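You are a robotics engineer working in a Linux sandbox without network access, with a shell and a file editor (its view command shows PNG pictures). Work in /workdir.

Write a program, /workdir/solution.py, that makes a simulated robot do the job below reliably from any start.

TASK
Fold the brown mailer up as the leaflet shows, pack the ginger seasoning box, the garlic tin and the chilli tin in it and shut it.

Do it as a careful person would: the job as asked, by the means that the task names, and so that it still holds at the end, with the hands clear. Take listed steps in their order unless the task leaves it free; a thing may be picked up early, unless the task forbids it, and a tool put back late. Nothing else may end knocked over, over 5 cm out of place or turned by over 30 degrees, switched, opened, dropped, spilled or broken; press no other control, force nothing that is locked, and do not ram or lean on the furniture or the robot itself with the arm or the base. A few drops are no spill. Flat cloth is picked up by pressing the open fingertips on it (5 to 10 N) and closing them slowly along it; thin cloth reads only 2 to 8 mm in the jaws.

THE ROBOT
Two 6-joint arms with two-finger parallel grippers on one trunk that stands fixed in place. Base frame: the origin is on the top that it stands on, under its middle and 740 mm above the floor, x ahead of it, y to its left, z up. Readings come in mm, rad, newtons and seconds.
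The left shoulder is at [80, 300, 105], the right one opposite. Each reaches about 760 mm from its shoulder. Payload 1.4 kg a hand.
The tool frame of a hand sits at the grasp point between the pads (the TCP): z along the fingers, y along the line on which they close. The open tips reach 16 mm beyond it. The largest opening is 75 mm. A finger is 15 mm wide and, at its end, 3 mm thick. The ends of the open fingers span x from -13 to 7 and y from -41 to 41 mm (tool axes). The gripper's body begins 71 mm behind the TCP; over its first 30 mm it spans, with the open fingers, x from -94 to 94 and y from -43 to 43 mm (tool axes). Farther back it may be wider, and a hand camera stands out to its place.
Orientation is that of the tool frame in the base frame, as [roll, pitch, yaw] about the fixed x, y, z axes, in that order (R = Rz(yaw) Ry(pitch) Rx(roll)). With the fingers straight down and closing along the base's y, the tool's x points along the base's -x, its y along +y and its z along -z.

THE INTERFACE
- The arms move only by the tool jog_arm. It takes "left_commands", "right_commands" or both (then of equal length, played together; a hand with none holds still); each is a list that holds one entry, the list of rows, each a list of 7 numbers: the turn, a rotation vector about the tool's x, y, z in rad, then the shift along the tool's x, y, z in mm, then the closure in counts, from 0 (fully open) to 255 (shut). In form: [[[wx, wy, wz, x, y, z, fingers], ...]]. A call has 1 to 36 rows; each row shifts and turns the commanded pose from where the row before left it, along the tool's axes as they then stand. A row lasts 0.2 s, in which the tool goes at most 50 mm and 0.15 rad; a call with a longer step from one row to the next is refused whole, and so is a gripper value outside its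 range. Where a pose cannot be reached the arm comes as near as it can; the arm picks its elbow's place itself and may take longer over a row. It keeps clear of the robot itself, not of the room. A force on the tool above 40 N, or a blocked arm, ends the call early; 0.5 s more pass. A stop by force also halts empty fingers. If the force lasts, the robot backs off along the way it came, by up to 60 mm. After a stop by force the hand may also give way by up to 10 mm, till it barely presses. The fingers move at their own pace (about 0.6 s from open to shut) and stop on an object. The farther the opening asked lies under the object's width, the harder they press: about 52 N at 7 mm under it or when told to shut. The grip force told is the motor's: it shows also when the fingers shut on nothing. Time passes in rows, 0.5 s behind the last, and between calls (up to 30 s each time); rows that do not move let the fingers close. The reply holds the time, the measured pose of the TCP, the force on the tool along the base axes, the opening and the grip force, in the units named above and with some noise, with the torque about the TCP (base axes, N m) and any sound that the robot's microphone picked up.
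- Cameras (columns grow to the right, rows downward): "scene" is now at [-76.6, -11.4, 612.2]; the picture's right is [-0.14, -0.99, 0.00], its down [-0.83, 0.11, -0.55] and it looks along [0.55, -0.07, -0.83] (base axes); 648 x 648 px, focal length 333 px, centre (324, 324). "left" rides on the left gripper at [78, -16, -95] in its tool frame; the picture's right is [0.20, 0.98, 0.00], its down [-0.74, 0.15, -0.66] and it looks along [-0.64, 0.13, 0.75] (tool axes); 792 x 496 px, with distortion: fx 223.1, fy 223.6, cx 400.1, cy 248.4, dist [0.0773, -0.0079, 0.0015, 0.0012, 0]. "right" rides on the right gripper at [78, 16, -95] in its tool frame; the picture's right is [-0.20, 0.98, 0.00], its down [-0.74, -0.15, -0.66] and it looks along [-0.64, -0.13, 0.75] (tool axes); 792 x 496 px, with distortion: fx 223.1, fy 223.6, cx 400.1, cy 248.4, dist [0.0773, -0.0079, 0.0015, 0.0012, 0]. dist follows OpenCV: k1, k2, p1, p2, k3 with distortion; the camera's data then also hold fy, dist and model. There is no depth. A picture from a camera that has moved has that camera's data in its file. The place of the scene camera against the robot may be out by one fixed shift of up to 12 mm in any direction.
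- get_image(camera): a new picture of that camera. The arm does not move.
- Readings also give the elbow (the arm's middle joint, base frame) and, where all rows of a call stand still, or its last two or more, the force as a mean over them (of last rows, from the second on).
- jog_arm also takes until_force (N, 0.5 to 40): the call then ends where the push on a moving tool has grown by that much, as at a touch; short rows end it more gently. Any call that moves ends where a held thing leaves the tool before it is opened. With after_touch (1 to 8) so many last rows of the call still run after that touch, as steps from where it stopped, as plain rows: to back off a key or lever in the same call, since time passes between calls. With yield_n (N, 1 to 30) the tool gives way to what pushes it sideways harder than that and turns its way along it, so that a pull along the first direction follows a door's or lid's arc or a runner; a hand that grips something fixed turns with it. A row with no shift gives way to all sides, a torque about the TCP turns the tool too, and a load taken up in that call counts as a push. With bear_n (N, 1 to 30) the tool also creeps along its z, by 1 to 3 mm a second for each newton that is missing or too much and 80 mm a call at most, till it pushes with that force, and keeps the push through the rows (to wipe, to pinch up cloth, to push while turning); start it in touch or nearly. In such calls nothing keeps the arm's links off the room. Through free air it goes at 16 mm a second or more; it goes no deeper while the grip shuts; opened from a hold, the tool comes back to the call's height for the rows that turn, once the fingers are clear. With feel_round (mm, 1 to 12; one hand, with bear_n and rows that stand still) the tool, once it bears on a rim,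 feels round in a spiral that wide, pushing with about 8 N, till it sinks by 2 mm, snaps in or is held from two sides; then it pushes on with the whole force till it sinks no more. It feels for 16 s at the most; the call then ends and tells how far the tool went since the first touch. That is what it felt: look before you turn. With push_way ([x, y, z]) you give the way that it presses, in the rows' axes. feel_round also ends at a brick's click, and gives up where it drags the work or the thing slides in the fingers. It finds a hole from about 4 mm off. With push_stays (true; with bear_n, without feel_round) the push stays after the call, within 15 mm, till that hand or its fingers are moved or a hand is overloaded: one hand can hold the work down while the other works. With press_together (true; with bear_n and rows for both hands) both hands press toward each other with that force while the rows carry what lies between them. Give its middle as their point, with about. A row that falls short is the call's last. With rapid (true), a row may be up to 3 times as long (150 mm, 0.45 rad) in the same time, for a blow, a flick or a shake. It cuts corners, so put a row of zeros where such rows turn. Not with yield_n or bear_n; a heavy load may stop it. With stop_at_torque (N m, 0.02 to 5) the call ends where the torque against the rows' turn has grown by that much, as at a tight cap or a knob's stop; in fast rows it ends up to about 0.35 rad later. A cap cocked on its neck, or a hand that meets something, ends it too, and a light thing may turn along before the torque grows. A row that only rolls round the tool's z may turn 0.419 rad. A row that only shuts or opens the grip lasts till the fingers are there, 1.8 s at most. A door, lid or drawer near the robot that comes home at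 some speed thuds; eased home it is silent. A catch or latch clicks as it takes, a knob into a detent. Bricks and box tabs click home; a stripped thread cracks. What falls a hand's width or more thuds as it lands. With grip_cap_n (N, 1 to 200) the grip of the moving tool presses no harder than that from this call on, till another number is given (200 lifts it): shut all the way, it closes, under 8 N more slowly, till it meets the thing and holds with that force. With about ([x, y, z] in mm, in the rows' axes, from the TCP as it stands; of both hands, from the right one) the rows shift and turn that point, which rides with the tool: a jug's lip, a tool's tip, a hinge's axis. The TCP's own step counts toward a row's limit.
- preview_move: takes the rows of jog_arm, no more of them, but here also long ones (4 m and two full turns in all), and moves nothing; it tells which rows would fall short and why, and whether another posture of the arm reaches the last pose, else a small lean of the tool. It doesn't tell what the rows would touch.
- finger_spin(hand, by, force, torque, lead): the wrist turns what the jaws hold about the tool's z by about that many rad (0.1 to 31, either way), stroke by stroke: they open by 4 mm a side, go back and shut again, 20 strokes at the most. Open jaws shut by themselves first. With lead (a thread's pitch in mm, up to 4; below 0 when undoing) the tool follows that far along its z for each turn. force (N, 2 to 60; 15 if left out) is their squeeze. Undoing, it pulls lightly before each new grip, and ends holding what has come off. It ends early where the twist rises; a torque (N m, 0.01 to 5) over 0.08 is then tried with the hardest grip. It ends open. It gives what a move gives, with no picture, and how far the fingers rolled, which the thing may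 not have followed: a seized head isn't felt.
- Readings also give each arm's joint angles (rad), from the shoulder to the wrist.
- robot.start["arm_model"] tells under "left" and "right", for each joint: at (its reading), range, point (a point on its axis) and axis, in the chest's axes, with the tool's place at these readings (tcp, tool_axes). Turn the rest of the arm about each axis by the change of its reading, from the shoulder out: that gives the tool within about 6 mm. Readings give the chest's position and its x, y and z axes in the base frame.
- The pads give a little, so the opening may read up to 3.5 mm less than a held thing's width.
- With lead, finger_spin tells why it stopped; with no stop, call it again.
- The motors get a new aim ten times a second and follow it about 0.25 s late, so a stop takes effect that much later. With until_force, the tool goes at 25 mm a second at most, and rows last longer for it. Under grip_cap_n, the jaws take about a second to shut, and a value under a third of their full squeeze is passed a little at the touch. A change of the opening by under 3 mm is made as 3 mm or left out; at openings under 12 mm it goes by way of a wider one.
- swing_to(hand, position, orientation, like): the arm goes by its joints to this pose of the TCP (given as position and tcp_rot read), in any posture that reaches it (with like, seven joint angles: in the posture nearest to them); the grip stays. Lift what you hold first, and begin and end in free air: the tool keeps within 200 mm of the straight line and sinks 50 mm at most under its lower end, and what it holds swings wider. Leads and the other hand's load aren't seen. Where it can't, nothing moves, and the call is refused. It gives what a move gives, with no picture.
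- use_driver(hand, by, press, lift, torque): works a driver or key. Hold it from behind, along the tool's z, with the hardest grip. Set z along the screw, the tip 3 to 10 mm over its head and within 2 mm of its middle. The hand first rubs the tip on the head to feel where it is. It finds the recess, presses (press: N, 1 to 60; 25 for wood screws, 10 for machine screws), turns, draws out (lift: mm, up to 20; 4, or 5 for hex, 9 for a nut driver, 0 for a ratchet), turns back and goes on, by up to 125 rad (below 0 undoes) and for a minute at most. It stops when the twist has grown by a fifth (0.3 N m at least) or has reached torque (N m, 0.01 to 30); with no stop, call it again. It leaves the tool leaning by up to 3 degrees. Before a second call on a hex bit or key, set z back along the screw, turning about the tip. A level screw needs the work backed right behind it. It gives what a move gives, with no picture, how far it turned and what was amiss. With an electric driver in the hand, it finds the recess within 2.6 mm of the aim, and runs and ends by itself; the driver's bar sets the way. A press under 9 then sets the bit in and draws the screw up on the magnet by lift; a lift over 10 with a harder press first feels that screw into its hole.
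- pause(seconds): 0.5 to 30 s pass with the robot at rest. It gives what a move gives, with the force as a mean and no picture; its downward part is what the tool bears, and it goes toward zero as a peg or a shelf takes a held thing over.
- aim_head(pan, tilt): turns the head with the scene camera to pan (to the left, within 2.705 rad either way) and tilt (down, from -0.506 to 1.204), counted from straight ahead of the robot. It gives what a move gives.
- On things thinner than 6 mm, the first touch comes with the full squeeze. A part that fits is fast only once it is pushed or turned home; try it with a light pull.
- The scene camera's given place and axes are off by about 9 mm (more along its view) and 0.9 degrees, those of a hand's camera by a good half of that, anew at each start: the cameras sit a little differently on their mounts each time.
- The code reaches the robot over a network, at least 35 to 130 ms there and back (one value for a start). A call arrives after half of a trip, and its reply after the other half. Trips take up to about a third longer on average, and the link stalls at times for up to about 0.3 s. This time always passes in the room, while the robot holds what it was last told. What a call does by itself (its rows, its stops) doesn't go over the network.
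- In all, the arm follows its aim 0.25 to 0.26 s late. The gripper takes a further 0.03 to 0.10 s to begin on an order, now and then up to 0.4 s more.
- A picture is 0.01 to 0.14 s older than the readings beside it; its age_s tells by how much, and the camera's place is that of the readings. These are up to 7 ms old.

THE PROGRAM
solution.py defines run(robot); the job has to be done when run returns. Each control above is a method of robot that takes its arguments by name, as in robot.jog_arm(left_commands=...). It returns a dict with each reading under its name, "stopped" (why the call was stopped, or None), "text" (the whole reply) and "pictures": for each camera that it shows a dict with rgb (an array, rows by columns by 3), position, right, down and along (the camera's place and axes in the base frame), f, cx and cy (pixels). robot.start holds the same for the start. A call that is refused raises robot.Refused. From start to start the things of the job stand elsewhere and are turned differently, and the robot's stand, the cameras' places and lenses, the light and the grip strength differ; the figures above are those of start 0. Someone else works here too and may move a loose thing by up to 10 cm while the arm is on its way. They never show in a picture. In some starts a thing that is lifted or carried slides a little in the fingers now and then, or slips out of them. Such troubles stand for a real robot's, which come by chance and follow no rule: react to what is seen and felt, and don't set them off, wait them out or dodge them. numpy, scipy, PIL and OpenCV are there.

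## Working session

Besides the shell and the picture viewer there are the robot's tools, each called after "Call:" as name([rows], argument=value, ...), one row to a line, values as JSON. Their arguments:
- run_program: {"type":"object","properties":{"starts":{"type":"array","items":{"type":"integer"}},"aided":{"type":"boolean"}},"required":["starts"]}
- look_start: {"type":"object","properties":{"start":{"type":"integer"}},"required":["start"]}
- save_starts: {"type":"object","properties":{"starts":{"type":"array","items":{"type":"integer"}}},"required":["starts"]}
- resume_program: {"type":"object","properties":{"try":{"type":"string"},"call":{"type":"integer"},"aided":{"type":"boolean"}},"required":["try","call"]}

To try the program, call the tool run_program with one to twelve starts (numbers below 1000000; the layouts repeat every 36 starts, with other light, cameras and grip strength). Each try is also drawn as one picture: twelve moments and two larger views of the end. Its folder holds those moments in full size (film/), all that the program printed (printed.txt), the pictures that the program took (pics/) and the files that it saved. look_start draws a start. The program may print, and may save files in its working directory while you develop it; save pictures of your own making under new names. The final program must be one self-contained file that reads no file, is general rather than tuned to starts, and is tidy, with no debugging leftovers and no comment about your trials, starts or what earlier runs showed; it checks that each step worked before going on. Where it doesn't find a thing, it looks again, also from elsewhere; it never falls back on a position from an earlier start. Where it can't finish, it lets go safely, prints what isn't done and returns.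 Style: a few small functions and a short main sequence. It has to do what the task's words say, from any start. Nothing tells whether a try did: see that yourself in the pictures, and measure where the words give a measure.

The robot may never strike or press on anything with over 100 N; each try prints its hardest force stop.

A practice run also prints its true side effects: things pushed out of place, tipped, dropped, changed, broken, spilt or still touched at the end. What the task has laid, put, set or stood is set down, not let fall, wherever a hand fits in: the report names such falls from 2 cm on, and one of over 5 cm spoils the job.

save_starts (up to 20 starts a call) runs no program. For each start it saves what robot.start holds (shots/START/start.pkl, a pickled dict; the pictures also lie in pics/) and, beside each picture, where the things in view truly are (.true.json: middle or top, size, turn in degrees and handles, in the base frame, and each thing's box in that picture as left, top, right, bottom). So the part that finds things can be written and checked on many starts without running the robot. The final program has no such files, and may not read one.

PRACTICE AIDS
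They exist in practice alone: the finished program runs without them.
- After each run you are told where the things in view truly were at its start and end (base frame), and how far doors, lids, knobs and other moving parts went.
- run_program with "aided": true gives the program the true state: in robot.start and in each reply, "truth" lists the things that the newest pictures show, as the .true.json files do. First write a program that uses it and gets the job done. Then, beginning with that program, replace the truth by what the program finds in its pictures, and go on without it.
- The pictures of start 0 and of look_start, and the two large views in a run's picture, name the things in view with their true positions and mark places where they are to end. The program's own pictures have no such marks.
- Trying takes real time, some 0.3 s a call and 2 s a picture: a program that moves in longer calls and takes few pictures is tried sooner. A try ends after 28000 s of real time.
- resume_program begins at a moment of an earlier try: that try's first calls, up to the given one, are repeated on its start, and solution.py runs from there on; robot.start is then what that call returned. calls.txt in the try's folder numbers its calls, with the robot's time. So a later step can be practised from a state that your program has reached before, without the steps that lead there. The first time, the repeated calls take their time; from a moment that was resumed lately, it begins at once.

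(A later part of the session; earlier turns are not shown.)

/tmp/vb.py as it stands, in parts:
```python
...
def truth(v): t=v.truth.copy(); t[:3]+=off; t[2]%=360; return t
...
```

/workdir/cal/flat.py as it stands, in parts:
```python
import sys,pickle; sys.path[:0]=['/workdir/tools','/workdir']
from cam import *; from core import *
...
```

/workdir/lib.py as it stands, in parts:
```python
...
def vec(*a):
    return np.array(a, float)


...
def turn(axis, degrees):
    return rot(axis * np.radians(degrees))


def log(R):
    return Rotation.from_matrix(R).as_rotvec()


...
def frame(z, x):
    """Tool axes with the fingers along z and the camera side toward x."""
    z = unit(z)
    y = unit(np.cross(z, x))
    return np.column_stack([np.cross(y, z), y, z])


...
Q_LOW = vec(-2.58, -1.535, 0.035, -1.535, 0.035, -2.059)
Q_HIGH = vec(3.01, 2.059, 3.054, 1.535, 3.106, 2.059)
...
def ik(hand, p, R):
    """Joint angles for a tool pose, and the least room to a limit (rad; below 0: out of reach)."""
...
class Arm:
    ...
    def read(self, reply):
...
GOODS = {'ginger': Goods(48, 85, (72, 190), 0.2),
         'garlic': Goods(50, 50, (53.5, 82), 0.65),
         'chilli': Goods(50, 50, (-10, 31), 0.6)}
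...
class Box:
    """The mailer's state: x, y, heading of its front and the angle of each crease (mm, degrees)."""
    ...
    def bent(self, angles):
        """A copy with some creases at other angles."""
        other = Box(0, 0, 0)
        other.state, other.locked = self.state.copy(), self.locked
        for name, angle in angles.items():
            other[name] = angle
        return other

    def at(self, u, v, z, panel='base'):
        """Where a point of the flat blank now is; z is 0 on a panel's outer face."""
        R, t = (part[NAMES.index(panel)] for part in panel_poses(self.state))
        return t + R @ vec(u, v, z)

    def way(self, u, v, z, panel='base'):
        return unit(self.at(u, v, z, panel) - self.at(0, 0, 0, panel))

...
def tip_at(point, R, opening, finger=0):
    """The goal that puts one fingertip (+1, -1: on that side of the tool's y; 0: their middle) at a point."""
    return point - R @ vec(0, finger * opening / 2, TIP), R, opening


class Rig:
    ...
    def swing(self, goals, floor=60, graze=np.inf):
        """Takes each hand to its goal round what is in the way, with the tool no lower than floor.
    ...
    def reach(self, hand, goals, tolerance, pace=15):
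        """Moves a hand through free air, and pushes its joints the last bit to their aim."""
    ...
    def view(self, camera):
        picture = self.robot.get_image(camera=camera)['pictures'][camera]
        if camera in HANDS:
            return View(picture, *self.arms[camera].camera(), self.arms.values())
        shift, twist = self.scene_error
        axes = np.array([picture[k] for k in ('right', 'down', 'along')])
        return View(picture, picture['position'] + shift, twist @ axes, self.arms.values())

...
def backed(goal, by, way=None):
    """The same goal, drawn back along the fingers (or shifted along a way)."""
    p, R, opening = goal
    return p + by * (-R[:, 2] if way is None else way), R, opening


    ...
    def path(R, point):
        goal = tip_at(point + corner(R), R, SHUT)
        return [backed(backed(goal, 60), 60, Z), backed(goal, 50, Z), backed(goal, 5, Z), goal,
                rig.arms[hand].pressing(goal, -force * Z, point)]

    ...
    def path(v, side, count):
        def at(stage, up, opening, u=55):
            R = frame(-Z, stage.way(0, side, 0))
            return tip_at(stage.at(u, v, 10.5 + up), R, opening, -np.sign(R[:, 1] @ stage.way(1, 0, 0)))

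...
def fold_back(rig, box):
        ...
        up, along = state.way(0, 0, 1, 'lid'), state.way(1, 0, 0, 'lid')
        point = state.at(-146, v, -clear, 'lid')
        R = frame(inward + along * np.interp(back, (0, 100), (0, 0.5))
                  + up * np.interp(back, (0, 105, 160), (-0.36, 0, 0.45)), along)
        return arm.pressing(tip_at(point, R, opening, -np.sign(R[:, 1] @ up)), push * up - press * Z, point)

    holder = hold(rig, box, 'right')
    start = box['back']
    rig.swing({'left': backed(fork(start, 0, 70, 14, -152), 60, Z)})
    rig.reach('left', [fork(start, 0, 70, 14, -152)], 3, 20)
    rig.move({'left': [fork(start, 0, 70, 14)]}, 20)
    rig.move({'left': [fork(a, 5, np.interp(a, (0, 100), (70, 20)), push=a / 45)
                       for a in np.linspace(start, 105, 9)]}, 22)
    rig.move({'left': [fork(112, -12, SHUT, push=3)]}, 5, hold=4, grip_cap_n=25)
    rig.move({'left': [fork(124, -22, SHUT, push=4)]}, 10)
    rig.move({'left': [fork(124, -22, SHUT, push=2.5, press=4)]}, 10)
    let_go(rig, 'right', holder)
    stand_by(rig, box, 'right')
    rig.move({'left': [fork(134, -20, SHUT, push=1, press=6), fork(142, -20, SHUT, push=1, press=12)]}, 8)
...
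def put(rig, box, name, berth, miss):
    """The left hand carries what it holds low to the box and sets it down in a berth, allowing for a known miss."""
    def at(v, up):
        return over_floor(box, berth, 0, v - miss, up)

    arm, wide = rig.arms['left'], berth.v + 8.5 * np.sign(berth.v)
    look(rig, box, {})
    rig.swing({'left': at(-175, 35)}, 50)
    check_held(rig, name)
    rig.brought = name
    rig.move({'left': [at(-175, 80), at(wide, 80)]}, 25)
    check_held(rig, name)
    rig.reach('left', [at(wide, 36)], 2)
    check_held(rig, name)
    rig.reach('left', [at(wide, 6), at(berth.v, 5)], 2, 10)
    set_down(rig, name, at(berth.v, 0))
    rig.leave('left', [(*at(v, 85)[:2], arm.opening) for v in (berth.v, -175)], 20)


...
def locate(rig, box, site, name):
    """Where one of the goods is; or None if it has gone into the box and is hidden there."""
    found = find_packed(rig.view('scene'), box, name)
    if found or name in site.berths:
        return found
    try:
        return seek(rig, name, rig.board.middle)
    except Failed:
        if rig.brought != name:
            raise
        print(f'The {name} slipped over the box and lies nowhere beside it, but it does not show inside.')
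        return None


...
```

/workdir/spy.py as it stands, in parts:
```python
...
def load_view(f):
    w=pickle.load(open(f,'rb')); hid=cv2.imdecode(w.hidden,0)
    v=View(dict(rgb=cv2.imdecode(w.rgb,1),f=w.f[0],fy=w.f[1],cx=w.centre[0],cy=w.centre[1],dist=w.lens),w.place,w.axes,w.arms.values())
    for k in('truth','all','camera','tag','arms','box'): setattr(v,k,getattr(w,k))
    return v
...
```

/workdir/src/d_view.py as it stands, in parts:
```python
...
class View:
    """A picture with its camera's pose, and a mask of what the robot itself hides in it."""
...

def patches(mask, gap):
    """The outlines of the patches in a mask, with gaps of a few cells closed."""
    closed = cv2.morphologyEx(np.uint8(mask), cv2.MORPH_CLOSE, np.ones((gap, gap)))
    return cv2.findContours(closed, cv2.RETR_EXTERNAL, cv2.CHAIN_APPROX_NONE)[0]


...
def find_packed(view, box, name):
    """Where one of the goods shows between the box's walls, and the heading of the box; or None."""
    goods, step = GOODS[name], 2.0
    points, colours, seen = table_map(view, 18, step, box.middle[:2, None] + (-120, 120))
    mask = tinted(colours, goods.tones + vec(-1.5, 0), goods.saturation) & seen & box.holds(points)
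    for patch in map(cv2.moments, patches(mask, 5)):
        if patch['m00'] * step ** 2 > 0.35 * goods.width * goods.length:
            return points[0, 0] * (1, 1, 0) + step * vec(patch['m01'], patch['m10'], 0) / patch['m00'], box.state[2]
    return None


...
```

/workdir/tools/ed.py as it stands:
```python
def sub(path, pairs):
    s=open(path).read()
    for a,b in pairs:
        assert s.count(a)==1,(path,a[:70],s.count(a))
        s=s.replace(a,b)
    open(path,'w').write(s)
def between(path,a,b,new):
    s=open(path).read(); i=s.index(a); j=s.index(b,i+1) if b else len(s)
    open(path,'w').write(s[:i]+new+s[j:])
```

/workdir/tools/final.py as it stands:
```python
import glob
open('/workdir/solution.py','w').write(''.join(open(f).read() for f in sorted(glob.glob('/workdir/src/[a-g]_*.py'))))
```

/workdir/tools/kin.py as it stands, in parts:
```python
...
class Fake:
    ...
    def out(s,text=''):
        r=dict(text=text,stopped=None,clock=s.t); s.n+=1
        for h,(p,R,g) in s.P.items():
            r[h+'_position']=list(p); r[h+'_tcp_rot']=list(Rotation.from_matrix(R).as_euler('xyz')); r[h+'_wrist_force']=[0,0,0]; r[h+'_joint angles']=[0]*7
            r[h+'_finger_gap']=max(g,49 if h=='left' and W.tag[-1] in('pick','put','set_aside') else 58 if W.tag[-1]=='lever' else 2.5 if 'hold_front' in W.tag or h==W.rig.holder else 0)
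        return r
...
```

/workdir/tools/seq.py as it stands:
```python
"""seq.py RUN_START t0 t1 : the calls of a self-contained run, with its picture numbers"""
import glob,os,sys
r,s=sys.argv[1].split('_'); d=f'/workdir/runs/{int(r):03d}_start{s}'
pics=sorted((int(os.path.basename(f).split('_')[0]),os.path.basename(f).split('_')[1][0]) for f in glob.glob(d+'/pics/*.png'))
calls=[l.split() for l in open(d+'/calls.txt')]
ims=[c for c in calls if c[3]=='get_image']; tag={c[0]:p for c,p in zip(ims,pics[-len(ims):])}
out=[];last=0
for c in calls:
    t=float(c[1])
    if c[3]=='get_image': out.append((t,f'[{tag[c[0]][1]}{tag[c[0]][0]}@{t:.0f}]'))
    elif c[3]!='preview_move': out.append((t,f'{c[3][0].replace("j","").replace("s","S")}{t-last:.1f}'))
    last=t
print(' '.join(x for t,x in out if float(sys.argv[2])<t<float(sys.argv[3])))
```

```bash
cd /workdir; sed -n 17,172p src/e_rig.py; grep -n "def ik" -B1 -A32 src/b_arm.py; sed -n 1,30p tools/kin.py
```

```text
class Rig:
    """The robot, moved in true poses."""

    def __init__(self, robot):
        self.robot = robot
        self.arms = {hand: Arm(hand, robot.start) for hand in HANDS}
        self.box = self.board = None
        self.holder = None  # the hand that has the front wall
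        self.picked = None  # the goal at which the left hand took up what it carries
        self.brought = None  # the last of the goods that it has felt as far as the box
        self.wall = -np.inf
        self.sightings = []
        self.scene_error = np.zeros(3), np.eye(3)
        self.clicks = 0

    def take(self, reply):
        for arm in self.arms.values():
            arm.read(reply)
        self.clicks += reply['text'].count('click')
        return reply

    def anchor(self, hand):
        """Has the robot aim at where a hand is, so that its aim is known again."""
        arm = self.arms[hand]
        arm.told, arm.slack = arm.reading, True
        with suppress(self.robot.Refused):
            self.robot.swing_to(hand=hand, **arm.posture)

    def play(self, plans, hold=0, **options):
        """Runs each hand's list of (joint angles, opening). Gives why it ended early, or None."""
        done, count = 0, max(map(len, plans.values())) + hold
        while done < count:
            batch = range(done, min(done + 36, count))
            slack = {hand: [(arm.aim, arm.opening)] for hand, arm in self.arms.items() if arm.slack}
            rows = {hand + '_commands': [[self.arms[hand].row(*plan[min(i, len(plan) - 1)]) for i in batch]]
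                    for hand, plan in {**slack, **plans}.items()}
            reply = self.take(self.robot.jog_arm(**rows, **options))
            stopped, done = reply['stopped'] or 'out of reach' * ('out of reach' in reply['text']), batch.stop
            for hand, arm in self.arms.items():
                arm.slack = False
                if stopped:
                    self.anchor(hand)
            if 'left the tool' in stopped:
                row = re.search(r'row (\d+)', stopped)
                done = min(batch.start + int(row[1]) if row else done, count - 1)
            elif stopped:
                for hand in plans:
                    self.arms[hand].forget_aim()
                return stopped
        return None

    def move(self, paths, pace=30, short=0.03, **options):
        """Takes each hand through its goals (place, axes, opening) in straight lines, pace mm to a row.

        A joint at its end may fall short by some rad."""
        plans = {hand: [] for hand in paths}
        last = {hand: self.arms[hand].goal for hand in paths}
        for goals in zip(*paths.values()):
            steps = {hand: (p - last[hand][0], log(last[hand][1].T @ R), opening - last[hand][2])
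                     for hand, (p, R, opening) in zip(paths, goals)}
            count = 1 + int(max(max(np.linalg.norm(shift), 330 * np.linalg.norm(spin), abs(change) / 2)
                                for shift, spin, change in steps.values()) / pace)
            for hand, (shift, spin, change) in steps.items():
                p, R, opening = last[hand]
                for s in np.arange(1, count + 1) / count:
                    q, room = self.arms[hand].joints(p + shift * s, R @ rot(spin * s))
                    if room < -short:
                        raise Failed(f'the {hand} arm cannot reach {np.round(p + shift * s)}')
                    plans[hand].append((q, opening + change * s))
            last = dict(zip(paths, goals))
        return self.play(plans, **options)

    def leave(self, hand, goals, pace=30, **options):
        """Takes a hand away from the work, and goes on more slowly after a stop."""
        for slower in (1, 2, 3):
            if not self.move({hand: goals}, pace / slower, 0.2, **options):
                return
        raise Failed(f'the {hand} hand is caught')

    def gaps(self, hand, plan, things):
        """How far the arm stays from some things, and from the wall beside the table, at each step of a plan."""
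        balls = np.array([self.arms[hand].balls(*step)[7:] for step in plan])
        points = cKDTree(np.vstack([[-1000 * Z]] + [thing.cloud() for thing in things if thing]))
        return (np.minimum(points.query(balls[..., :3])[0], balls[..., 1] - self.wall) - balls[..., 3]).min(1)

    def route(self, hand, goal, floor, detour):
        """A plan by the joints that is shifted by a detour on its way, and how much nearer it comes to things."""
        arm, (p, R, opening) = self.arms[hand], goal
        p0, R0, _ = last = arm.goal
        corners, room = zip(*(arm.joints(*pose) for pose in ((p0 + detour, R0), (p + detour, R), (p, R))))
        if room[-1] < 0:
            raise Failed(f'the {hand} arm cannot reach {np.round(p)}')
        corners = [arm.aim, *corners]
        fine = [arm.pose(a + (b - a) * s) for a, b in zip(corners, corners[1:])
                for s in np.linspace(0, 1, 2 + int(60 * abs(b - a).max()))]
        for place, _ in fine:
            place[2] = max(place[2], min(floor, p[2], p0[2]))
        plan = []
        for (place, axes), (ahead, then) in zip(fine, fine[1:]):
            if np.linalg.norm(ahead - last[0]) > 36 or np.linalg.norm(log(then.T @ last[1])) > 0.115:
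                plan.append((arm.joints(place, axes)[0], opening))
                last = place, axes
        plan.append((corners[-1], opening))
        gaps = np.minimum(20, self.gaps(hand, [(arm.aim, arm.opening), *plan], (self.box, self.board)))
        return plan, min(gaps) - min(gaps[0], gaps[-1]) - 100 * (detour.any() and min(room) < 0.02)

    def swing(self, goals, floor=60, graze=np.inf):
        """Takes each hand to its goal round what is in the way, with the tool no lower than floor.

        It does not set out on a way that comes more than graze nearer to things than its ends do."""
        plans = {}
        for hand, goal in goals.items():
            routes = []
            for detour in DETOURS * (1, SIDE[hand], 1):
                plan, gap = self.route(hand, goal, floor, detour)
                if gap > max((best for _, best in routes), default=-np.inf):
                    free = self.allows(hand, [q for q, _ in plan[::-1 - len(plan) // 30][::-1]])
                    routes.append((plan, gap - 200 * (not free)))
                if routes[-1][1] > -2:
                    break
            plans[hand], gap = max(routes, key=lambda route: route[1])
            if gap < -graze:
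                raise Failed(f'the {hand} arm finds no free way')
            self.arms[hand].trim /= 2
        if self.play(plans, hold=1) or max(self.arms[hand].lag for hand in plans) > 20:
            raise Failed('an arm has met something on its way')

    def reach(self, hand, goals, tolerance, pace=15):
        """Moves a hand through free air, and pushes its joints the last bit to their aim."""
        arm = self.arms[hand]
        if self.move({hand: goals}, pace, hold=2) and np.linalg.norm(arm.pose()[0] - goals[-1][0]) > 12:
            raise Failed(f'the {hand} hand does not get to its place')
        for _ in range(3):
            if arm.lag < tolerance or np.linalg.norm(arm.force) > 9:
                break
            arm.trim = np.clip(arm.trim + 0.8 * (arm.aim - arm.q), -0.03, 0.03)
            self.play({hand: [(arm.aim, arm.opening)]}, hold=1)

    def allows(self, hand, joints):
        """Whether the robot lets the arm take these joint angles one after another."""
        arm = self.arms[hand]
        lead_in = np.linspace(arm.aim, joints[0], 2 + int(abs(joints[0] - arm.aim).max() / 1.3))[1:-1]
        poses = [arm.told] + [fk(hand, q)[:2] for q in (*lead_in, *joints)]
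        rows = [[*map(float, log(R0.T @ R)), *map(float, R0.T @ (p - p0)), 128]
                for (p0, R0), (p, R) in zip(poses, poses[1:])]
        short = re.search(r'short: row [\d, ]*?(\d+) \(', self.robot.preview_move(**{hand + '_commands': [rows]})['text'])
        return not short or int(short[1]) <= len(lead_in)

    def can(self, hand, goals, margin=0.04, avoid=None, by=-3):
        """Whether the arm can take these poses, off its joints' ends and clear of the robot, the wall and the board."""
        joints, room = zip(*(self.arms[hand].joints(p, R) for p, R, _ in goals))
        plan = [(q, opening) for q, (_, _, opening) in zip(joints, goals)]
        return (min(room) > margin and min(self.gaps(hand, plan, avoid or [self.board])) > by
                and self.allows(hand, joints))

21-
22:def ik(hand, p, R):
23-    """Joint angles for a tool pose, and the least room to a limit (rad; below 0: out of reach)."""
24-    w = p + R @ WRIST - base_of(hand)
25-    yaw = np.arctan2(w[1], w[0])
26-    out, across = vec(np.cos(yaw), np.sin(yaw), 0), vec(-np.sin(yaw), np.cos(yaw), 0)
27-    z = R[:, 2]
28-    pitch = np.arctan2(-z[2], z @ out)
29-    link = out * np.cos(pitch) - Z * np.sin(pitch)
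30-    a, b = (w - LINK * link) @ out - 20, (w - LINK * link)[2]
31-    r = np.hypot(a, b)
32-    bend = np.arccos(np.clip((r * r - UPPER ** 2 - FORE ** 2) / (2 * UPPER * FORE), -1, 1))
33-    q2 = np.arctan2(a, b) - np.arctan2(FORE * np.sin(bend), UPPER + FORE * np.cos(bend))
34-    q3 = bend + FORE_BEND
35-    q4 = (pitch - q2 - q3 + 1.5 * np.pi) % (2 * np.pi) - np.pi
36-    x0 = np.cross(across, link)
37-    roll = np.arctan2(R[:, 0] @ np.cross(z, x0), R[:, 0] @ x0)
38-    s = -SIDE[hand]
39-    q = vec(s * yaw, q2, q3, q4, np.pi / 2 - s * np.arcsin(np.clip(z @ across, -1, 1)), s * roll)
40-    return q, min((q - Q_LOW).min(), (Q_HIGH - q).min(), (UPPER + FORE - 8 - r) / 50)
41-
42-
43-def fk(hand, q):
44-    """Tool pose for joint angles, and the places of shoulder, elbow and the two wrist joints."""
45-    s = -SIDE[hand]
46-    R = rot(Z * s * q[0])
47-    shoulder = base_of(hand) + R @ X * 20
48-    R = R @ rot(Y * q[1])
49-    elbow = shoulder + R @ Z * UPPER
50-    R = R @ rot(Y * (q[2] - np.pi / 2))
51-    pitch = elbow + R @ vec(245, 0, 60)
52-    R = R @ rot(Y * q[3])
53-    wrist = pitch + R @ X * LINK
54-    R = R @ rot(-Z * s * (q[4] - np.pi / 2)) @ rot(X * s * q[5]) @ rot(Y * np.pi / 2)
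"""whole job on an ideal robot with ideal vision: kin.py layouts...  (records the swept poses)"""
import sys,os,pickle,time,traceback
sys.path.insert(0,'/workdir'); sys.path.insert(0,'/workdir/sim')
import lib
from lib import *
import selfcol
np.set_printoptions(precision=1,suppress=True,linewidth=200)
L=pickle.load(open('/workdir/sim/layouts.pkl','rb'))
from types import SimpleNamespace
W=SimpleNamespace()
ENDS={23:-416,7:-416,3:-452,33:-464,20:-564,21:-664}
class Fake:
    class Refused(Exception): pass
    def __init__(s,S):
        s.start=pickle.load(open(f'/workdir/shots/{S}/start.pkl','rb')); s.t=0; s.n=0
        s.P={h:[np.array(s.start[h+'_position']),Rotation.from_euler('xyz',s.start[h+'_tcp_rot']).as_matrix(),75] for h in HANDS}
    def out(s,text=''):
        r=dict(text=text,stopped=None,clock=s.t); s.n+=1
        for h,(p,R,g) in s.P.items():
            r[h+'_position']=list(p); r[h+'_tcp_rot']=list(Rotation.from_matrix(R).as_euler('xyz')); r[h+'_wrist_force']=[0,0,0]; r[h+'_joint angles']=[0]*7
            r[h+'_finger_gap']=max(g,49 if h=='left' and W.tag[-1] in('pick','put','set_aside') else 58 if W.tag[-1]=='lever' else 2.5 if 'hold_front' in W.tag or h==W.rig.holder else 0)
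        return r
    def jog_arm(s,**k):
        s.t+=0.7; R={h:k.get(h+'_commands',[[]])[0] for h in HANDS}
        for i in range(max(map(len,R.values()))):
            s.t+=.2
            for h in HANDS:
                if not R[h]: continue
                row=R[h][i]; assert np.linalg.norm(row[:3])<0.15 and np.linalg.norm(row[3:6])<50,('long row',row)
                p,A,g=s.P[h]; p=p+A@row[3:6]; A=A@rot(row[:3]); g=75*(1-row[6]/255); s.P[h]=[p,A,g]
```

```bash
cd /workdir; python3 tools/seq.py 59_191 700 900; echo; python3 tools/seq.py 59_194 600 760; echo; python3 tools/seq.py 59_195 560 680; head -12 tools/m2.py
```

```text
2.8 [s450@703] [r451@703] 3.8 2.6 [s456@710] [s457@710] 4.8 [l461@715] 2.3 [l465@718] 1.0 1.6 1.0 1.0 [l472@723] 1.7 1.0 3.3 1.2 [s477@730] 4.4 S0.8 S0.8 1.0 S0.8 3.1 S0.8 2.8 [s490@746] [s491@746] 3.2 [l495@750] [s496@750] 3.0 [l500@754] 1.0 1.6 1.1 [l506@758] 1.7 3.2 1.2 [s510@764] 1.8 2.4 1.6 2.0 1.1 1.0 1.2 3.5 2.4 [s524@782] [s525@783] [s526@783] 4.8 [l530@788] 1.6 [l534@790] 1.0 1.6 [l539@793] 1.7 1.1 3.2 1.8 S0.8 S0.8 0.8 S0.9 3.0 S0.8 2.1 2.8 [s556@814] [s557@814] 3.2 [l561@818] 1.7 [l565@820] 1.1 1.6 [l570@823] 1.7 1.1 3.2 1.3 [s575@831] 5.8 S0.8 S0.8 2.0 S0.8 3.1 S0.7 2.0 4.0 [s590@852] [s591@852] 3.2 [l595@856] [s596@856] 2.6 [l600@859] 1.0 1.6 1.0 1.0 [l607@864] 1.7 1.0 3.2 1.2 [s612@872] 4.0 3.0 1.7 2.0 1.0 1.0 1.4 4.0 2.5 [s625@893] [s626@894] [s627@894] 4.9 [l631@899]

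1.9 2.9 2.7 [s406@606] [r407@606] 3.7 2.5 [s412@612] [s413@613] 1.9 [l417@615] [s418@615] 3.3 [l422@619] 0.9 1.6 [l427@622] 1.7 3.1 1.2 [s431@628] 3.9 2.6 1.6 1.7 0.9 1.2 3.3 2.3 [s443@646] [s444@646] [s445@647] 2.0 [l449@649] 1.6 [l453@651] 0.9 1.6 0.9 1.0 [l460@655] 1.7 3.1 1.2 [s464@661] 5.4 S0.8 S0.7 0.7 S0.8 3.0 S0.7 4.1 [s477@678] [s478@679] 1.9 [l482@681] 1.8 [l486@683] 0.9 1.6 [l491@686] 1.7 0.9 3.4 1.2 [s496@693] 3.0 2.9 1.6 0.9 1.8 0.9 1.4 3.9 2.4 [s510@712] [s511@713] [s512@713] 1.9 [l516@715] 2.0 [l520@717] 1.0 1.5 [l525@720] 1.7 0.9 3.0 1.1 [s530@727] 3.9 2.0 1.5 1.8 0.9 1.4 2.9 2.2 [s543@744] [s544@744] [s545@744] 2.5 2.0 0.9 1.6 2.4 1.5 [s554@756]

1.8 2.8 2.7 [s381@567] [r382@567] 4.1 2.4 [s387@574] [s388@574] 4.6 [l392@579] 2.2 [l396@581] 0.9 1.6 1.0 [l402@585] 1.2 [l406@587] 2.3 [l411@590] 2.2 1.6 [l416@594] 1.6 1.0 0.9 3.2 1.2 1.6 1.1 1.4 1.4 3.6 [l430@611] 1.0 1.6 [l435@614] 1.6 3.4 1.2 [s439@620] 4.4 1.3 S0.7 S0.8 1.6 S0.8 3.0 S0.8 2.7 [s453@637] [s454@638] 3.0 [l458@641] [s459@641] 3.6 [l463@645] 1.0 1.6 [l468@648] 1.6 3.2 1.2 [s472@654] 0.9 2.6 1.6 1.7 1.0 1.2 3.4 2.4 [s484@670] [s485@670] [s486@670] 4.6 [l490@675] 1.5 [l494@677] 1.0
"""m2.py RUN_START:n,n ... : crops round the box of a run's own pictures -> out/a.png"""
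import sys,glob,cv2,numpy as np
T=[]; cols=4
for x in sys.argv[1:]:
    d,ns=x.split(':'); r,s=d.split('_')
    for n in ns.split(','):
        f=glob.glob(f'/workdir/runs/{int(r):03d}_start{s}/pics/{int(n):03d}_*.png')[0]; im=cv2.imread(f)
        im=im[230:395,250:470] if 'scene' in f else im[0:300,200:600]
        im=cv2.resize(im,(360,270),interpolation=cv2.INTER_CUBIC); cv2.putText(im,f'{s}:{n}',(3,16),0,.6,(0,0,255),2); T.append(im)
while len(T)%cols: T.append(T[0]*0)
cv2.imwrite('/workdir/out/a.png',np.vstack([np.hstack(T[i:i+cols]) for i in range(0,len(T),cols)]))
```

```bash
cd /workdir; sed -i 's/cols=4/cols=6/; s/(360,270)/(300,225)/; s/im\[230:395,250:470\] if/im[180:450,60:420] if/' tools/m2.py; python3 tools/m2.py 59_191:465,472,477,491,496,500,534,539,561,565,570,575,591,596,600 59_194:460,464,482 59_195:396,402,406,411,416,430,435,439,454,459,463,468
```

```text
(no output)
```

View /workdir/out/a.png

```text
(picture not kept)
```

```bash
cd /workdir; cat > /tmp/t6.py <<'E'
import sys,os,pickle; sys.path.insert(0,'/workdir'); os.chdir('/tmp/x')
from lib import *
np.set_printoptions(precision=2,suppress=True,linewidth=200)
print(Q_LOW,Q_HIGH)
for x,y in ((347,30),(347,-40),(300,30),(260,-60),(360,50)):
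  for sw in (0,.15,.3,.45):
    box=Box(x,y,180); inward=box.way(0,1,0)
    def fork(back, lid, opening, clear=0, v=-86):
        state = box.bent({'back': back, 'lid': lid})
        up, along = state.way(0, 0, 1, 'lid'), state.way(1, 0, 0, 'lid')
        point = state.at(-146, v, -clear, 'lid')
        R = frame(inward + along * np.interp(back, (0, 100), (-sw, 0.5)) + up * np.interp(back, (0, 105, 160), (-0.36, 0, 0.45)), along)
        return tip_at(point, R, opening, -np.sign(R[:, 1] @ up))
    G=[backed(fork(0,0,70,14,-152),60,Z),fork(0,0,70,14,-152),fork(0,0,70,14)]+[fork(a,5,np.interp(a,(0,100),(70,20))) for a in np.linspace(0,105,5)]+[fork(124,-22,0),fork(148,-20,0),fork(92,0,50,25,-190)]
    r=[ik('left',*g[:2]) for g in G]
    print(x,y,sw,np.array([a[1] for a in r]),G[0][0].round(),r[0][0])
E
python3 /tmp/t6.py
```

```text
[-2.58 -1.53  0.04 -1.53  0.04 -2.06] [3.01 2.06 3.05 1.53 3.11 2.06]
347 30 0 [0.08 0.26 0.31 0.32 0.27 0.28 0.37 0.5  0.45 0.15 0.13] [493. 185.  84.] [-0.09  1.03  0.9   1.45  0.36 -0.25]
347 30 0.15 [0.31 0.31 0.36 0.36 0.25 0.24 0.34 0.5  0.45 0.15 0.12] [491. 185.  84.] [-0.1   0.77  1.36  0.88  0.35  0.09]
347 30 0.3 [0.34 0.34 0.43 0.44 0.27 0.2  0.31 0.5  0.45 0.15 0.1 ] [489. 185.  84.] [-0.11  0.6   1.68  0.37  0.38  0.42]
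347 30 0.45 [0.41 0.41 0.53 0.53 0.31 0.17 0.29 0.5  0.45 0.15 0.09] [487. 184.  84.] [-0.11  0.5   1.91 -0.02  0.44  0.67]
347 -40 0 [0.32 0.32 0.36 0.38 0.34 0.35 0.47 0.66 0.53 0.53 0.4 ] [493. 115.  84.] [0.06 0.87 1.19 0.92 0.35 0.17]
347 -40 0.15 [0.36 0.36 0.45 0.46 0.36 0.33 0.45 0.66 0.53 0.53 0.39] [491. 115.  84.] [0.05 0.68 1.56 0.39 0.4  0.5 ]
347 -40 0.3 [0.44 0.44 0.56 0.57 0.41 0.32 0.42 0.66 0.53 0.53 0.38] [489. 115.  84.] [ 0.06  0.56  1.81 -0.    0.48  0.74]
347 -40 0.45 [0.54 0.54 0.68 0.69 0.48 0.32 0.4  0.66 0.53 0.53 0.37] [487. 114.  84.] [ 0.06  0.49  1.98 -0.29  0.57  0.9 ]
300 30 0 [0.25 0.32 0.31 0.32 0.27 0.28 0.38 0.52 0.46 0.22 0.06] [446. 185.  84.] [-0.1   0.81  1.31  1.29  0.36 -0.28]
300 30 0.15 [0.31 0.31 0.36 0.36 0.25 0.24 0.35 0.52 0.46 0.22 0.05] [444. 185.  84.] [-0.11  0.61  1.64  0.8   0.34  0.06]
300 30 0.3 [0.34 0.34 0.44 0.44 0.27 0.2  0.32 0.52 0.46 0.22 0.03] [442. 185.  84.] [-0.12  0.45  1.92  0.32  0.37  0.39]
300 30 0.45 [0.4  0.4  0.54 0.54 0.32 0.17 0.29 0.52 0.46 0.22 0.01] [440. 184.  84.] [-0.12  0.35  2.13 -0.07  0.43  0.64]
260 -60 0 [0.33 0.33 0.41 0.43 0.4  0.44 0.58 0.44 0.62 0.38 0.42] [406.  95.  84.] [0.12 0.51 1.81 0.49 0.37 0.35]
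260 -60 0.15 [0.4  0.4  0.52 0.54 0.45 0.43 0.56 0.44 0.62 0.38 0.41] [404.  95.  84.] [0.12 0.38 2.06 0.06 0.43 0.64]
260 -60 0.3 [0.49 0.49 0.64 0.66 0.51 0.43 0.54 0.44 0.62 0.38 0.4 ] [402.  95.  84.] [ 0.13  0.29  2.24 -0.26  0.53  0.84]
260 -60 0.45 [0.61 0.61 0.66 0.62 0.44 0.44 0.52 0.44 0.62 0.38 0.39] [400.  94.  84.] [ 0.14  0.23  2.38 -0.5   0.64  0.98]
360 50 0 [-0.17  0.04  0.31  0.31  0.26  0.27  0.35  0.46  0.3  -0.01  0.03] [506. 205.  84.] [-0.13  1.2   0.57  1.7   0.37 -0.36]
360 50 0.15 [ 0.31  0.31  0.34  0.34  0.23  0.22  0.33  0.46  0.3  -0.01  0.01] [504. 205.  84.] [-0.14  0.87  1.18  1.07  0.34 -0.03]
360 50 0.3 [ 0.32  0.32  0.4   0.4   0.23  0.17  0.3   0.46  0.3  -0.01 -0.  ] [502. 205.  84.] [-0.15  0.67  1.55  0.53  0.36  0.31]
360 50 0.45 [ 0.38  0.38  0.49  0.49  0.27  0.13  0.27  0.46  0.3  -0.01 -0.02] [500. 204.  84.] [-0.15  0.55  1.81  0.1   0.41  0.59]
```

```bash
cd /workdir; cat > /tmp/e2.py <<'E'
import sys; sys.path.insert(0,'/workdir/tools')
from ed import *
sub('/workdir/src/d_view.py',[
('''def patches(mask, gap):
    """The outlines of the patches in a mask, with gaps of a few cells closed."""
    closed = cv2.morphologyEx(np.uint8(mask), cv2.MORPH_CLOSE, np.ones((gap, gap)))
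    return cv2.findContours(closed, cv2.RETR_EXTERNAL, cv2.CHAIN_APPROX_NONE)[0]
''','''def patches(mask, gap, width=1):
    """The outlines of the patches in a mask, with gaps of a few cells closed and what lacks a width left out."""
    closed = cv2.morphologyEx(np.uint8(mask), cv2.MORPH_CLOSE, np.ones((gap, gap)))
    solid = cv2.morphologyEx(closed, cv2.MORPH_OPEN, np.ones((width, width)))
    return cv2.findContours(solid, cv2.RETR_EXTERNAL, cv2.CHAIN_APPROX_NONE)[0]
'''),
('''    for patch in map(cv2.moments, patches(mask, 5)):''','''    for patch in map(cv2.moments, patches(mask, 5, 7)):  # a thin line of yellow shows where green meets brown''')])
sub('/workdir/src/e_rig.py',[
('''        self.brought = None  # the last of the goods that it has felt as far as the box''','''        self.brought = set()  # the goods that it has felt as far as the box''')])
sub('/workdir/src/f_skills.py',[
('''    rig.brought = name
''','''    rig.brought.add(name)
'''),
('''    rig.swing({'left': backed(fork(start, 0, 70, 14, -152), 60, Z)})
    rig.reach('left', [fork(start, 0, 70, 14, -152)], 3, 20)
''','''    p, R, opening = outside = fork(start, 0, 70, 14, -152)
    rig.swing({'left': (p + 60 * Z, turn(Z, 9) @ R, opening)})  # turned a little, which spares the wrist
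    rig.reach('left', [outside], 3, 20)
''')])
sub('/workdir/src/g_main.py',[
('''    found = find_packed(rig.view('scene'), box, name)
    if found or name in site.berths:
        return found
''','''    found = name in rig.brought and find_packed(rig.view('scene'), box, name)
    if found or name in site.berths:
        return found or None
'''),
('''        if rig.brought != name:''','''        if name not in rig.brought:''')])
E
python3 /tmp/e2.py && python3 tools/build.py && cat > /tmp/t7.py <<'E'
import sys,os,glob,re,json; sys.path.insert(0,'/workdir'); os.chdir('/tmp/x')
from spy import *
import lib
np.set_printoptions(precision=2,suppress=True,linewidth=200)
for x,y in ((347,41),(360,50),(300,30),(242,-80)):
    box=Box(x,y,180); inward=box.way(0,1,0); up,along=box.way(0,0,1,'lid'),box.way(1,0,0,'lid')
    R=frame(inward-0.36*up,along); p,R,_=tip_at(box.at(-146,-152,-14,'lid'),R,70,-np.sign(R[:,1]@up))
    print(x,y,np.array([ik('left',p+60*s*Z,turn(Z,9*s)@R)[1] for s in np.linspace(1,0,6)]))
def load(f):
    j=json.load(open(f[:-4]+'.json')); j['rgb']=cv2.imread(f)[...,::-1].copy()
    return View(j,np.array(j['position']),np.array([j[k] for k in('right','down','along')]))
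print([[bool(lib.find_packed(load(f'/workdir/runs/059_start197/pics/{n}_scene.png'),Box(290,-40,180),g)) for g in GOODS] for n in (448,449,484)])
err={g:[] for g in GOODS}; lost=0
for d in glob.glob('/workdir/runs/05[68]_start*'):
    for m in re.finditer(r"#(\d+) FIND find_packed (\w+) \('\((-?\d+),(-?\d+)(.*)",open(d+'/log.txt').read()):
        v=load_view(f'{d}/v/{int(m[1]):04d}.pkl'); f=lib.find_packed(v,v.box,m[2])
        if f is None: lost+=1; print('lost',d[-12:],m[1],m[2])
        else: err[m[2]].append(f[0][:2]-(int(m[3]),int(m[4])))
for g,e in err.items(): print(g,len(e),np.mean(e,0),np.abs(e).max(0))
E
python3 /tmp/t7.py; time SLIP=1 tools/kall.sh 10 17 2>&1 | tail -8 | cut -c1-160
```

```text
347 41 [0.31 0.31 0.31 0.31 0.26 0.18]
360 50 [0.31 0.31 0.31 0.23 0.13 0.04]
300 30 [0.31 0.31 0.31 0.31 0.32 0.32]
242 -80 [0.44 0.42 0.4  0.38 0.37 0.35]
[[True, False, False], [True, False, False], [True, False, True]]
ginger 42 [ 0.37 -0.56] [2.76 6.09]
garlic 38 [-0.09 -0.49] [2.48 7.94]
chilli 19 [-0.12  0.07] [1.51 2.89]
16 ok  {('grip_front', 'left'): 2} 
15 ok  {('roll_over', 'both'): 2} (295,89,79)(214,-46,45)
ok: 8
real	1m27.872s
user	2m49.202s
sys	0m0.286s
```

```bash
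cd /workdir; cat > /tmp/t8.py <<'E'
import sys,os,glob,re,json; sys.path.insert(0,'/workdir'); os.chdir('/tmp/x')
from spy import *
import lib
np.set_printoptions(precision=1,suppress=True,linewidth=200)
E={g:[] for g in GOODS}
for d in glob.glob('/workdir/runs/05[568]_start*'):
    if not os.path.exists(d+'/log.txt'): continue
    for m in re.finditer(r"#(\d+) FIND find_packed (\w+) \('\((-?\d+),(-?\d+)(.*)",open(d+'/log.txt').read()):
        v=load_view(f'{d}/v/{int(m[1]):04d}.pkl'); f=lib.find_packed(v,v.box,m[2]); t=re.search(m[2][:2]+r'\((-?\d+),(-?\d+),',m[5])
        T=vec(int(t[1]),int(t[2]))+v.box.state[:2]-v.truth[:2]
        if f is None: print('lost',d[-12:],m[1],m[2]); continue
        E[m[2]].append(np.r_[vec(int(m[3]),int(m[4]))-T,f[0][:2]-T])
for g,e in E.items(): e=np.array(e); print(g,len(e),'mean',e.mean(0),'sd',e.std(0),'max',abs(e).max(0))
E
python3 /tmp/t8.py
```

```text
ginger 57 mean [ 7.1 -0.4  7.4 -1.1] sd [1.6 0.9 1.8 2.1] max [12.3  3.7 12.2  9.8]
garlic 60 mean [1.2 0.8 1.1 0.6] sd [1.8 2.5 1.9 1.7] max [ 9.  11.   9.6  7. ]
chilli 38 mean [-0.2  1.1 -0.4  1.1] sd [0.9 0.9 0.9 1.1] max [2.3 2.7 2.6 4.5]
```

```bash
cd /workdir; cat > /tmp/e3.py <<'E'
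import sys; sys.path.insert(0,'/workdir/tools')
from ed import *
sub('/workdir/src/d_view.py',[
('''    for patch in map(cv2.moments, patches(mask, 5, 7)):  # a thin line of yellow shows where green meets brown''',
'''    width = 7 if name == 'garlic' else 1  # a thin line of yellow shows where green meets brown
    for patch in map(cv2.moments, patches(mask, 5, width)):''')])
E
python3 /tmp/e3.py && python3 tools/build.py && python3 /tmp/t8.py && python3 /tmp/t7.py | sed -n 5p; python3 tools/final.py; cp solution.py /tmp/sol_060.py; diff /tmp/sol_059.py solution.py; python3 -c "import ast;ast.parse(open('/workdir/solution.py').read())"; ls runs | grep -E "start(20[2-9]|21[01]|227|233)$"
```

```text
ginger 57 mean [ 7.1 -0.4  7.1 -0.4] sd [1.6 0.9 1.6 0.8] max [12.3  3.7 12.2  3.3]
garlic 60 mean [1.2 0.8 1.1 0.6] sd [1.8 2.5 1.9 1.7] max [ 9.  11.   9.6  7. ]
chilli 38 mean [-0.2  1.1 -0.2  1.1] sd [0.9 0.9 0.8 0.9] max [2.3 2.7 1.8 2.6]
[[True, False, False], [True, False, False], [True, False, True]]
674,675c674,675
< def patches(mask, gap):
<     """The outlines of the patches in a mask, with gaps of a few cells closed."""
---
> def patches(mask, gap, width=1):
>     """The outlines of the patches in a mask, with gaps of a few cells closed and what lacks a width left out."""
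677c677,678
<     return cv2.findContours(closed, cv2.RETR_EXTERNAL, cv2.CHAIN_APPROX_NONE)[0]
---
>     solid = cv2.morphologyEx(closed, cv2.MORPH_OPEN, np.ones((width, width)))
>     return cv2.findContours(solid, cv2.RETR_EXTERNAL, cv2.CHAIN_APPROX_NONE)[0]
714c715,716
<     for patch in map(cv2.moments, patches(mask, 5)):
---
>     width = 7 if name == 'garlic' else 1  # a thin line of yellow shows where green meets brown
>     for patch in map(cv2.moments, patches(mask, 5, width)):
762c764
<         self.brought = None  # the last of the goods that it has felt as far as the box
---
>         self.brought = set()  # the goods that it has felt as far as the box
1199,1200c1201,1203
<     rig.swing({'left': backed(fork(start, 0, 70, 14, -152), 60, Z)})
<     rig.reach('left', [fork(start, 0, 70, 14, -152)], 3, 20)
---
>     p, R, opening = outside = fork(start, 0, 70, 14, -152)
>     rig.swing({'left': (p + 60 * Z, turn(Z, 9) @ R, opening)})  # turned a little, which spares the wrist
>     rig.reach('left', [outside], 3, 20)
1722c1725
<     rig.brought = name
---
>     rig.brought.add(name)
1887c1890
<     found = find_packed(rig.view('scene'), box, name)
---
>     found = name in rig.brought and find_packed(rig.view('scene'), box, name)
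1889c1892
<         return found
---
>         return found or None
1893c1896
<         if rig.brought != name:
---
>         if name not in rig.brought:
```

Call:
run_program(starts=[202,203,204,205,206,207,208,209,210,211,227,233], aided=false)

```text
start 202: the program ran to its end; ended at 988 s after 644 calls; force stops 1, the hardest at 40 N; side effects: none; picture: runs/060_start202/film.png
truly, at the start (base frame, mm): brown mailer middle [218.0, 178.0, 2.0], turned 65.0 degrees; ginger seasoning box middle [255.0, 582.0, 17.0], turned 115.0 degrees; brown mailer inside top [214.0, 180.0, 3.0], turned 65.0 degrees; garlic tin middle [174.0, 544.0, 17.0], turned 115.0 degrees; chilli tin middle [93.0, 505.0, 17.0], turned 115.0 degrees; brown mailer right front ear middle [347.0, 249.0, 2.0], turned to -0.0 degrees (shut 90.0, open 0.0); brown mailer right inner wall middle [303.0, 358.0, 2.0], turned to 0.0 degrees (shut 90.0, open 0.0); brown mailer right wall top middle [288.0, 327.0, 2.0], turned to 0.0 degrees (shut 90.0, open 0.0); brown mailer right outer wall middle [273.0, 296.0, 2.0], turned to -0.0 degrees (shut 90.0, open 0.0); brown mailer front wall middle [297.0, 141.0, 2.0], turned to 0.0 degrees (shut 90.0, open 0.0); brown mailer right back ear middle [191.0, 324.0, 2.0], turned to 0.0 degrees (shut 90.0, open 0.0); brown mailer back wall middle [138.0, 216.0, 2.0], turned to -0.0 degrees (shut 90.0, open 0.0); brown mailer left front ear middle [244.0, 33.0, 2.0], turned to -0.0 degrees (shut 90.0, open 0.0); white prep board middle [174.0, 544.0, 4.0], turned 115.0 degrees; brown mailer left outer wall middle [162.0, 61.0, 2.0], turned to -0.0 degrees (shut 90.0, open 0.0); brown mailer lid middle [60.0, 253.0, 2.0],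 turned to -0.0 degrees (shut 90.0, open 0.0)
truly, at the end (base frame, mm): brown mailer left wall top middle [266.0, 122.0, 65.0], turned to 88.7 degrees (shut 90.0, open 0.0); brown mailer right wall top middle [264.0, -69.0, 65.0], turned to 88.8 degrees (shut 90.0, open 0.0); brown mailer left outer wall middle [266.0, 125.0, 33.0], turned to 89.6 degrees (shut 90.0, open 0.0); brown mailer right outer wall middle [264.0, -72.0, 33.0], turned to 89.6 degrees (shut 90.0, open 0.0); brown mailer left inner wall middle [266.0, 118.0, 34.0], turned to 90.6 degrees (shut 90.0, open 0.0); brown mailer left lid wing middle [267.0, 112.0, 39.0], turned to 92.6 degrees (shut 90.0, open 0.0); brown mailer right inner wall middle [264.0, -65.0, 34.0], turned to 90.5 degrees (shut 90.0, open 0.0); brown mailer right lid wing middle [265.0, -59.0, 39.0], turned to 94.7 degrees (shut 90.0, open 0.0); brown mailer lid middle [265.0, 27.0, 62.0], turned to 91.2 degrees (shut 90.0, open 0.0); white prep board middle [175.0, 544.0, 4.0], turned 115.0 degrees; brown mailer front wall middle [208.0, 27.0, 33.0], turned to 89.2 degrees (shut 90.0, open 0.0); brown mailer tuck flap middle [211.0, 27.0, 32.0], turned to 88.4 degrees (shut 90.0, open 0.0); brown mailer back wall middle [321.0, 26.0, 33.0], turned to 91.2 degrees (shut 90.0, open 0.0); mailer leaflet middle [-181.0, 190.0, 133.0], turned 91.0 degrees
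truly, parts that move: brown mailer right front ear turns from 90 (shut) to 0 (open) degrees: -0 at the start, -0 to 155.7 on the way, 89.5 at the end; brown mailer right inner wall turns from 90 (shut) to 0 (open) degrees: 0 at the start, -0.1 to 112.4 on the way, 90.5 at the end; brown mailer right wall top turns from 90 (shut) to 0 (open) degrees: 0 at the start, -0.2 to 99.1 on the way, 88.8 at the end; brown mailer right outer wall turns from 90 (shut) to 0 (open) degrees: -0 at the start, -0 to 90.4 on the way, 89.6 at the end; brown mailer front wall turns from 90 (shut) to 0 (open) degrees: 0 at the start, 0 to 126.1 on the way, 89.2 at the end; brown mailer right back ear turns from 90 (shut) to 0 (open) degrees: 0 at the start, -17.4 to 145.9 on the way, 89.5 at the end; brown mailer back wall turns from 90 (shut) to 0 (open) degrees: -0 at the start, -0.1 to 150.6 on the way, 91.2 at the end; brown mailer left front ear turns from 90 (shut) to 0 (open) degrees: -0 at the start, -0 to 154.4 on the way, 89.5 at the end
The mailer is folded, packed and shut.

start 203: the program ran to its end; ended at 887 s after 550 calls; force stops 1, the hardest at 40 N; side effects: none; picture: runs/060_start203/film.png
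truly, at the start (base frame, mm): brown mailer middle [229.0, 201.0, 2.0], turned 77.0 degrees; ginger seasoning box middle [222.0, 558.0, 17.0], turned 84.0 degrees; brown mailer inside top [225.0, 202.0, 3.0], turned 77.0 degrees; garlic tin middle [133.0, 567.0, 17.0], turned 84.0 degrees; chilli tin middle [43.0, 577.0, 17.0], turned 84.0 degrees; brown mailer right front ear middle [340.0, 298.0, 2.0], turned to -0.0 degrees (shut 90.0, open 0.0); brown mailer front wall middle [314.0, 181.0, 2.0], turned to -0.0 degrees (shut 90.0, open 0.0); brown mailer right outer wall middle [258.0, 327.0, 2.0], turned to -0.0 degrees (shut 90.0, open 0.0); brown mailer right wall top middle [266.0, 361.0, 2.0], turned to 0.0 degrees (shut 90.0, open 0.0); brown mailer right inner wall middle [273.0, 395.0, 2.0], turned to 0.0 degrees (shut 90.0, open 0.0); brown mailer right back ear middle [171.0, 337.0, 2.0], turned to 0.0 degrees (shut 90.0, open 0.0); brown mailer left front ear middle [286.0, 64.0, 2.0], turned to -0.0 degrees (shut 90.0, open 0.0); brown mailer back wall middle [143.0, 220.0, 2.0], turned to -0.0 degrees (shut 90.0, open 0.0); brown mailer left outer wall middle [200.0, 74.0, 2.0], turned to -0.0 degrees (shut 90.0, open 0.0); brown mailer right lid wing middle [83.0, 347.0, 2.0], turned to 0.0 degrees (shut 90.0, open 0.0); brown mailer left wall top middle [192.0, 40.0, 2.0], turned to 0.0 degrees (shut 90.0, open 0.0)
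truly, at the end (base frame, mm): brown mailer left wall top middle [257.0, 123.0, 65.0], turned to 87.8 degrees (shut 90.0, open 0.0); brown mailer right wall top middle [258.0, -67.0, 65.0], turned to 89.4 degrees (shut 90.0, open 0.0); brown mailer left outer wall middle [257.0, 127.0, 33.0], turned to 89.6 degrees (shut 90.0, open 0.0); brown mailer left inner wall middle [257.0, 120.0, 34.0], turned to 91.6 degrees (shut 90.0, open 0.0); brown mailer right outer wall middle [258.0, -70.0, 33.0], turned to 89.6 degrees (shut 90.0, open 0.0); brown mailer left lid wing middle [258.0, 114.0, 39.0], turned to 92.1 degrees (shut 90.0, open 0.0); brown mailer right inner wall middle [258.0, -63.0, 34.0], turned to 89.9 degrees (shut 90.0, open 0.0); brown mailer right lid wing middle [259.0, -57.0, 39.0], turned to 94.5 degrees (shut 90.0, open 0.0); brown mailer lid middle [258.0, 28.0, 62.0], turned to 91.2 degrees (shut 90.0, open 0.0); brown mailer front wall middle [201.0, 28.0, 33.0], turned to 89.2 degrees (shut 90.0, open 0.0); brown mailer tuck flap middle [204.0, 28.0, 32.0], turned to 88.4 degrees (shut 90.0, open 0.0); brown mailer back wall middle [313.0, 28.0, 33.0], turned to 91.1 degrees (shut 90.0, open 0.0); white prep board middle [133.0, 568.0, 4.0], turned 84.0 degrees
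truly, parts that move: brown mailer right front ear turns from 90 (shut) to 0 (open) degrees: -0 at the start, -0 to 161.6 on the way, 89.5 at the end; brown mailer front wall turns from 90 (shut) to 0 (open) degrees: -0 at the start, -0 to 123.6 on the way, 89.2 at the end; brown mailer right outer wall turns from 90 (shut) to 0 (open) degrees: -0 at the start, -0 to 90.4 on the way, 89.6 at the end; brown mailer right wall top turns from 90 (shut) to 0 (open) degrees: 0 at the start, -0.1 to 99.4 on the way, 89.4 at the end; brown mailer right inner wall turns from 90 (shut) to 0 (open) degrees: 0 at the start, -0.1 to 108.5 on the way, 89.9 at the end; brown mailer right back ear turns from 90 (shut) to 0 (open) degrees: 0 at the start, -17.2 to 149.5 on the way, 89.5 at the end; brown mailer left front ear turns from 90 (shut) to 0 (open) degrees: -0 at the start, -0 to 146.8 on the way, 89.5 at the end; brown mailer back wall turns from 90 (shut) to 0 (open) degrees: -0 at the start, -0.1 to 150.4 on the way, 91.1 at the end
The mailer is folded, packed and shut.

start 204: the program ran to its end; ended at 991 s after 645 calls; force stops 0; side effects: none; picture: runs/060_start204/film.png
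truly, at the start (base frame, mm): brown mailer middle [273.0, -168.0, 2.0], turned 65.0 degrees; ginger seasoning box middle [240.0, 275.0, 17.0], turned 172.0 degrees; brown mailer inside top [269.0, -167.0, 3.0], turned 65.0 degrees; garlic tin middle [227.0, 186.0, 17.0], turned 172.0 degrees; chilli tin middle [214.0, 97.0, 17.0], turned 172.0 degrees; brown mailer left front ear middle [302.0, -313.0, 2.0], turned to -0.0 degrees (shut 90.0, open 0.0); brown mailer front wall middle [353.0, -205.0, 2.0], turned to 0.0 degrees (shut 90.0, open 0.0); brown mailer left outer wall middle [219.0, -286.0, 2.0], turned to -0.0 degrees (shut 90.0, open 0.0); white prep board middle [227.0, 186.0, 4.0], turned 172.0 degrees; brown mailer left wall top middle [204.0, -318.0, 2.0], turned to 0.0 degrees (shut 90.0, open 0.0); brown mailer right front ear middle [402.0, -95.0, 2.0], turned to -0.0 degrees (shut 90.0, open 0.0); brown mailer left inner wall middle [190.0, -349.0, 2.0], turned to 0.0 degrees (shut 90.0, open 0.0); brown mailer right outer wall middle [327.0, -50.0, 2.0], turned to -0.0 degrees (shut 90.0, open 0.0); brown mailer left back ear middle [144.0, -241.0, 2.0], turned to 0.0 degrees (shut 90.0, open 0.0); brown mailer back wall middle [193.0, -131.0, 2.0], turned to -0.0 degrees (shut 90.0, open 0.0); brown mailer right inner wall middle [356.0, 13.0, 2.0], turned to 0.0 degrees (shut 90.0, open 0.0)
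truly, at the end (base frame, mm): brown mailer right wall top middle [265.0, -166.0, 65.0], turned to 89.2 degrees (shut 90.0, open 0.0); brown mailer right outer wall middle [265.0, -170.0, 33.0], turned to 89.6 degrees (shut 90.0, open 0.0); brown mailer right lid wing middle [266.0, -156.0, 39.0], turned to 94.6 degrees (shut 90.0, open 0.0); brown mailer right inner wall middle [265.0, -162.0, 34.0], turned to 90.2 degrees (shut 90.0, open 0.0); brown mailer lid middle [266.0, -71.0, 62.0], turned to 91.2 degrees (shut 90.0, open 0.0); brown mailer front wall middle [209.0, -71.0, 33.0], turned to 89.2 degrees (shut 90.0, open 0.0); brown mailer tuck flap middle [212.0, -71.0, 32.0], turned to 88.4 degrees (shut 90.0, open 0.0); brown mailer back wall middle [322.0, -72.0, 33.0], turned to 91.1 degrees (shut 90.0, open 0.0); brown mailer left wall top middle [267.0, 24.0, 65.0], turned to 89.0 degrees (shut 90.0, open 0.0); brown mailer left lid wing middle [268.0, 14.0, 39.0], turned to 93.7 degrees (shut 90.0, open 0.0); brown mailer left inner wall middle [267.0, 20.0, 34.0], turned to 90.4 degrees (shut 90.0, open 0.0); brown mailer left outer wall middle [267.0, 27.0, 33.0], turned to 89.6 degrees (shut 90.0, open 0.0); white prep board middle [237.0, 204.0, 4.0], turned 174.0 degrees
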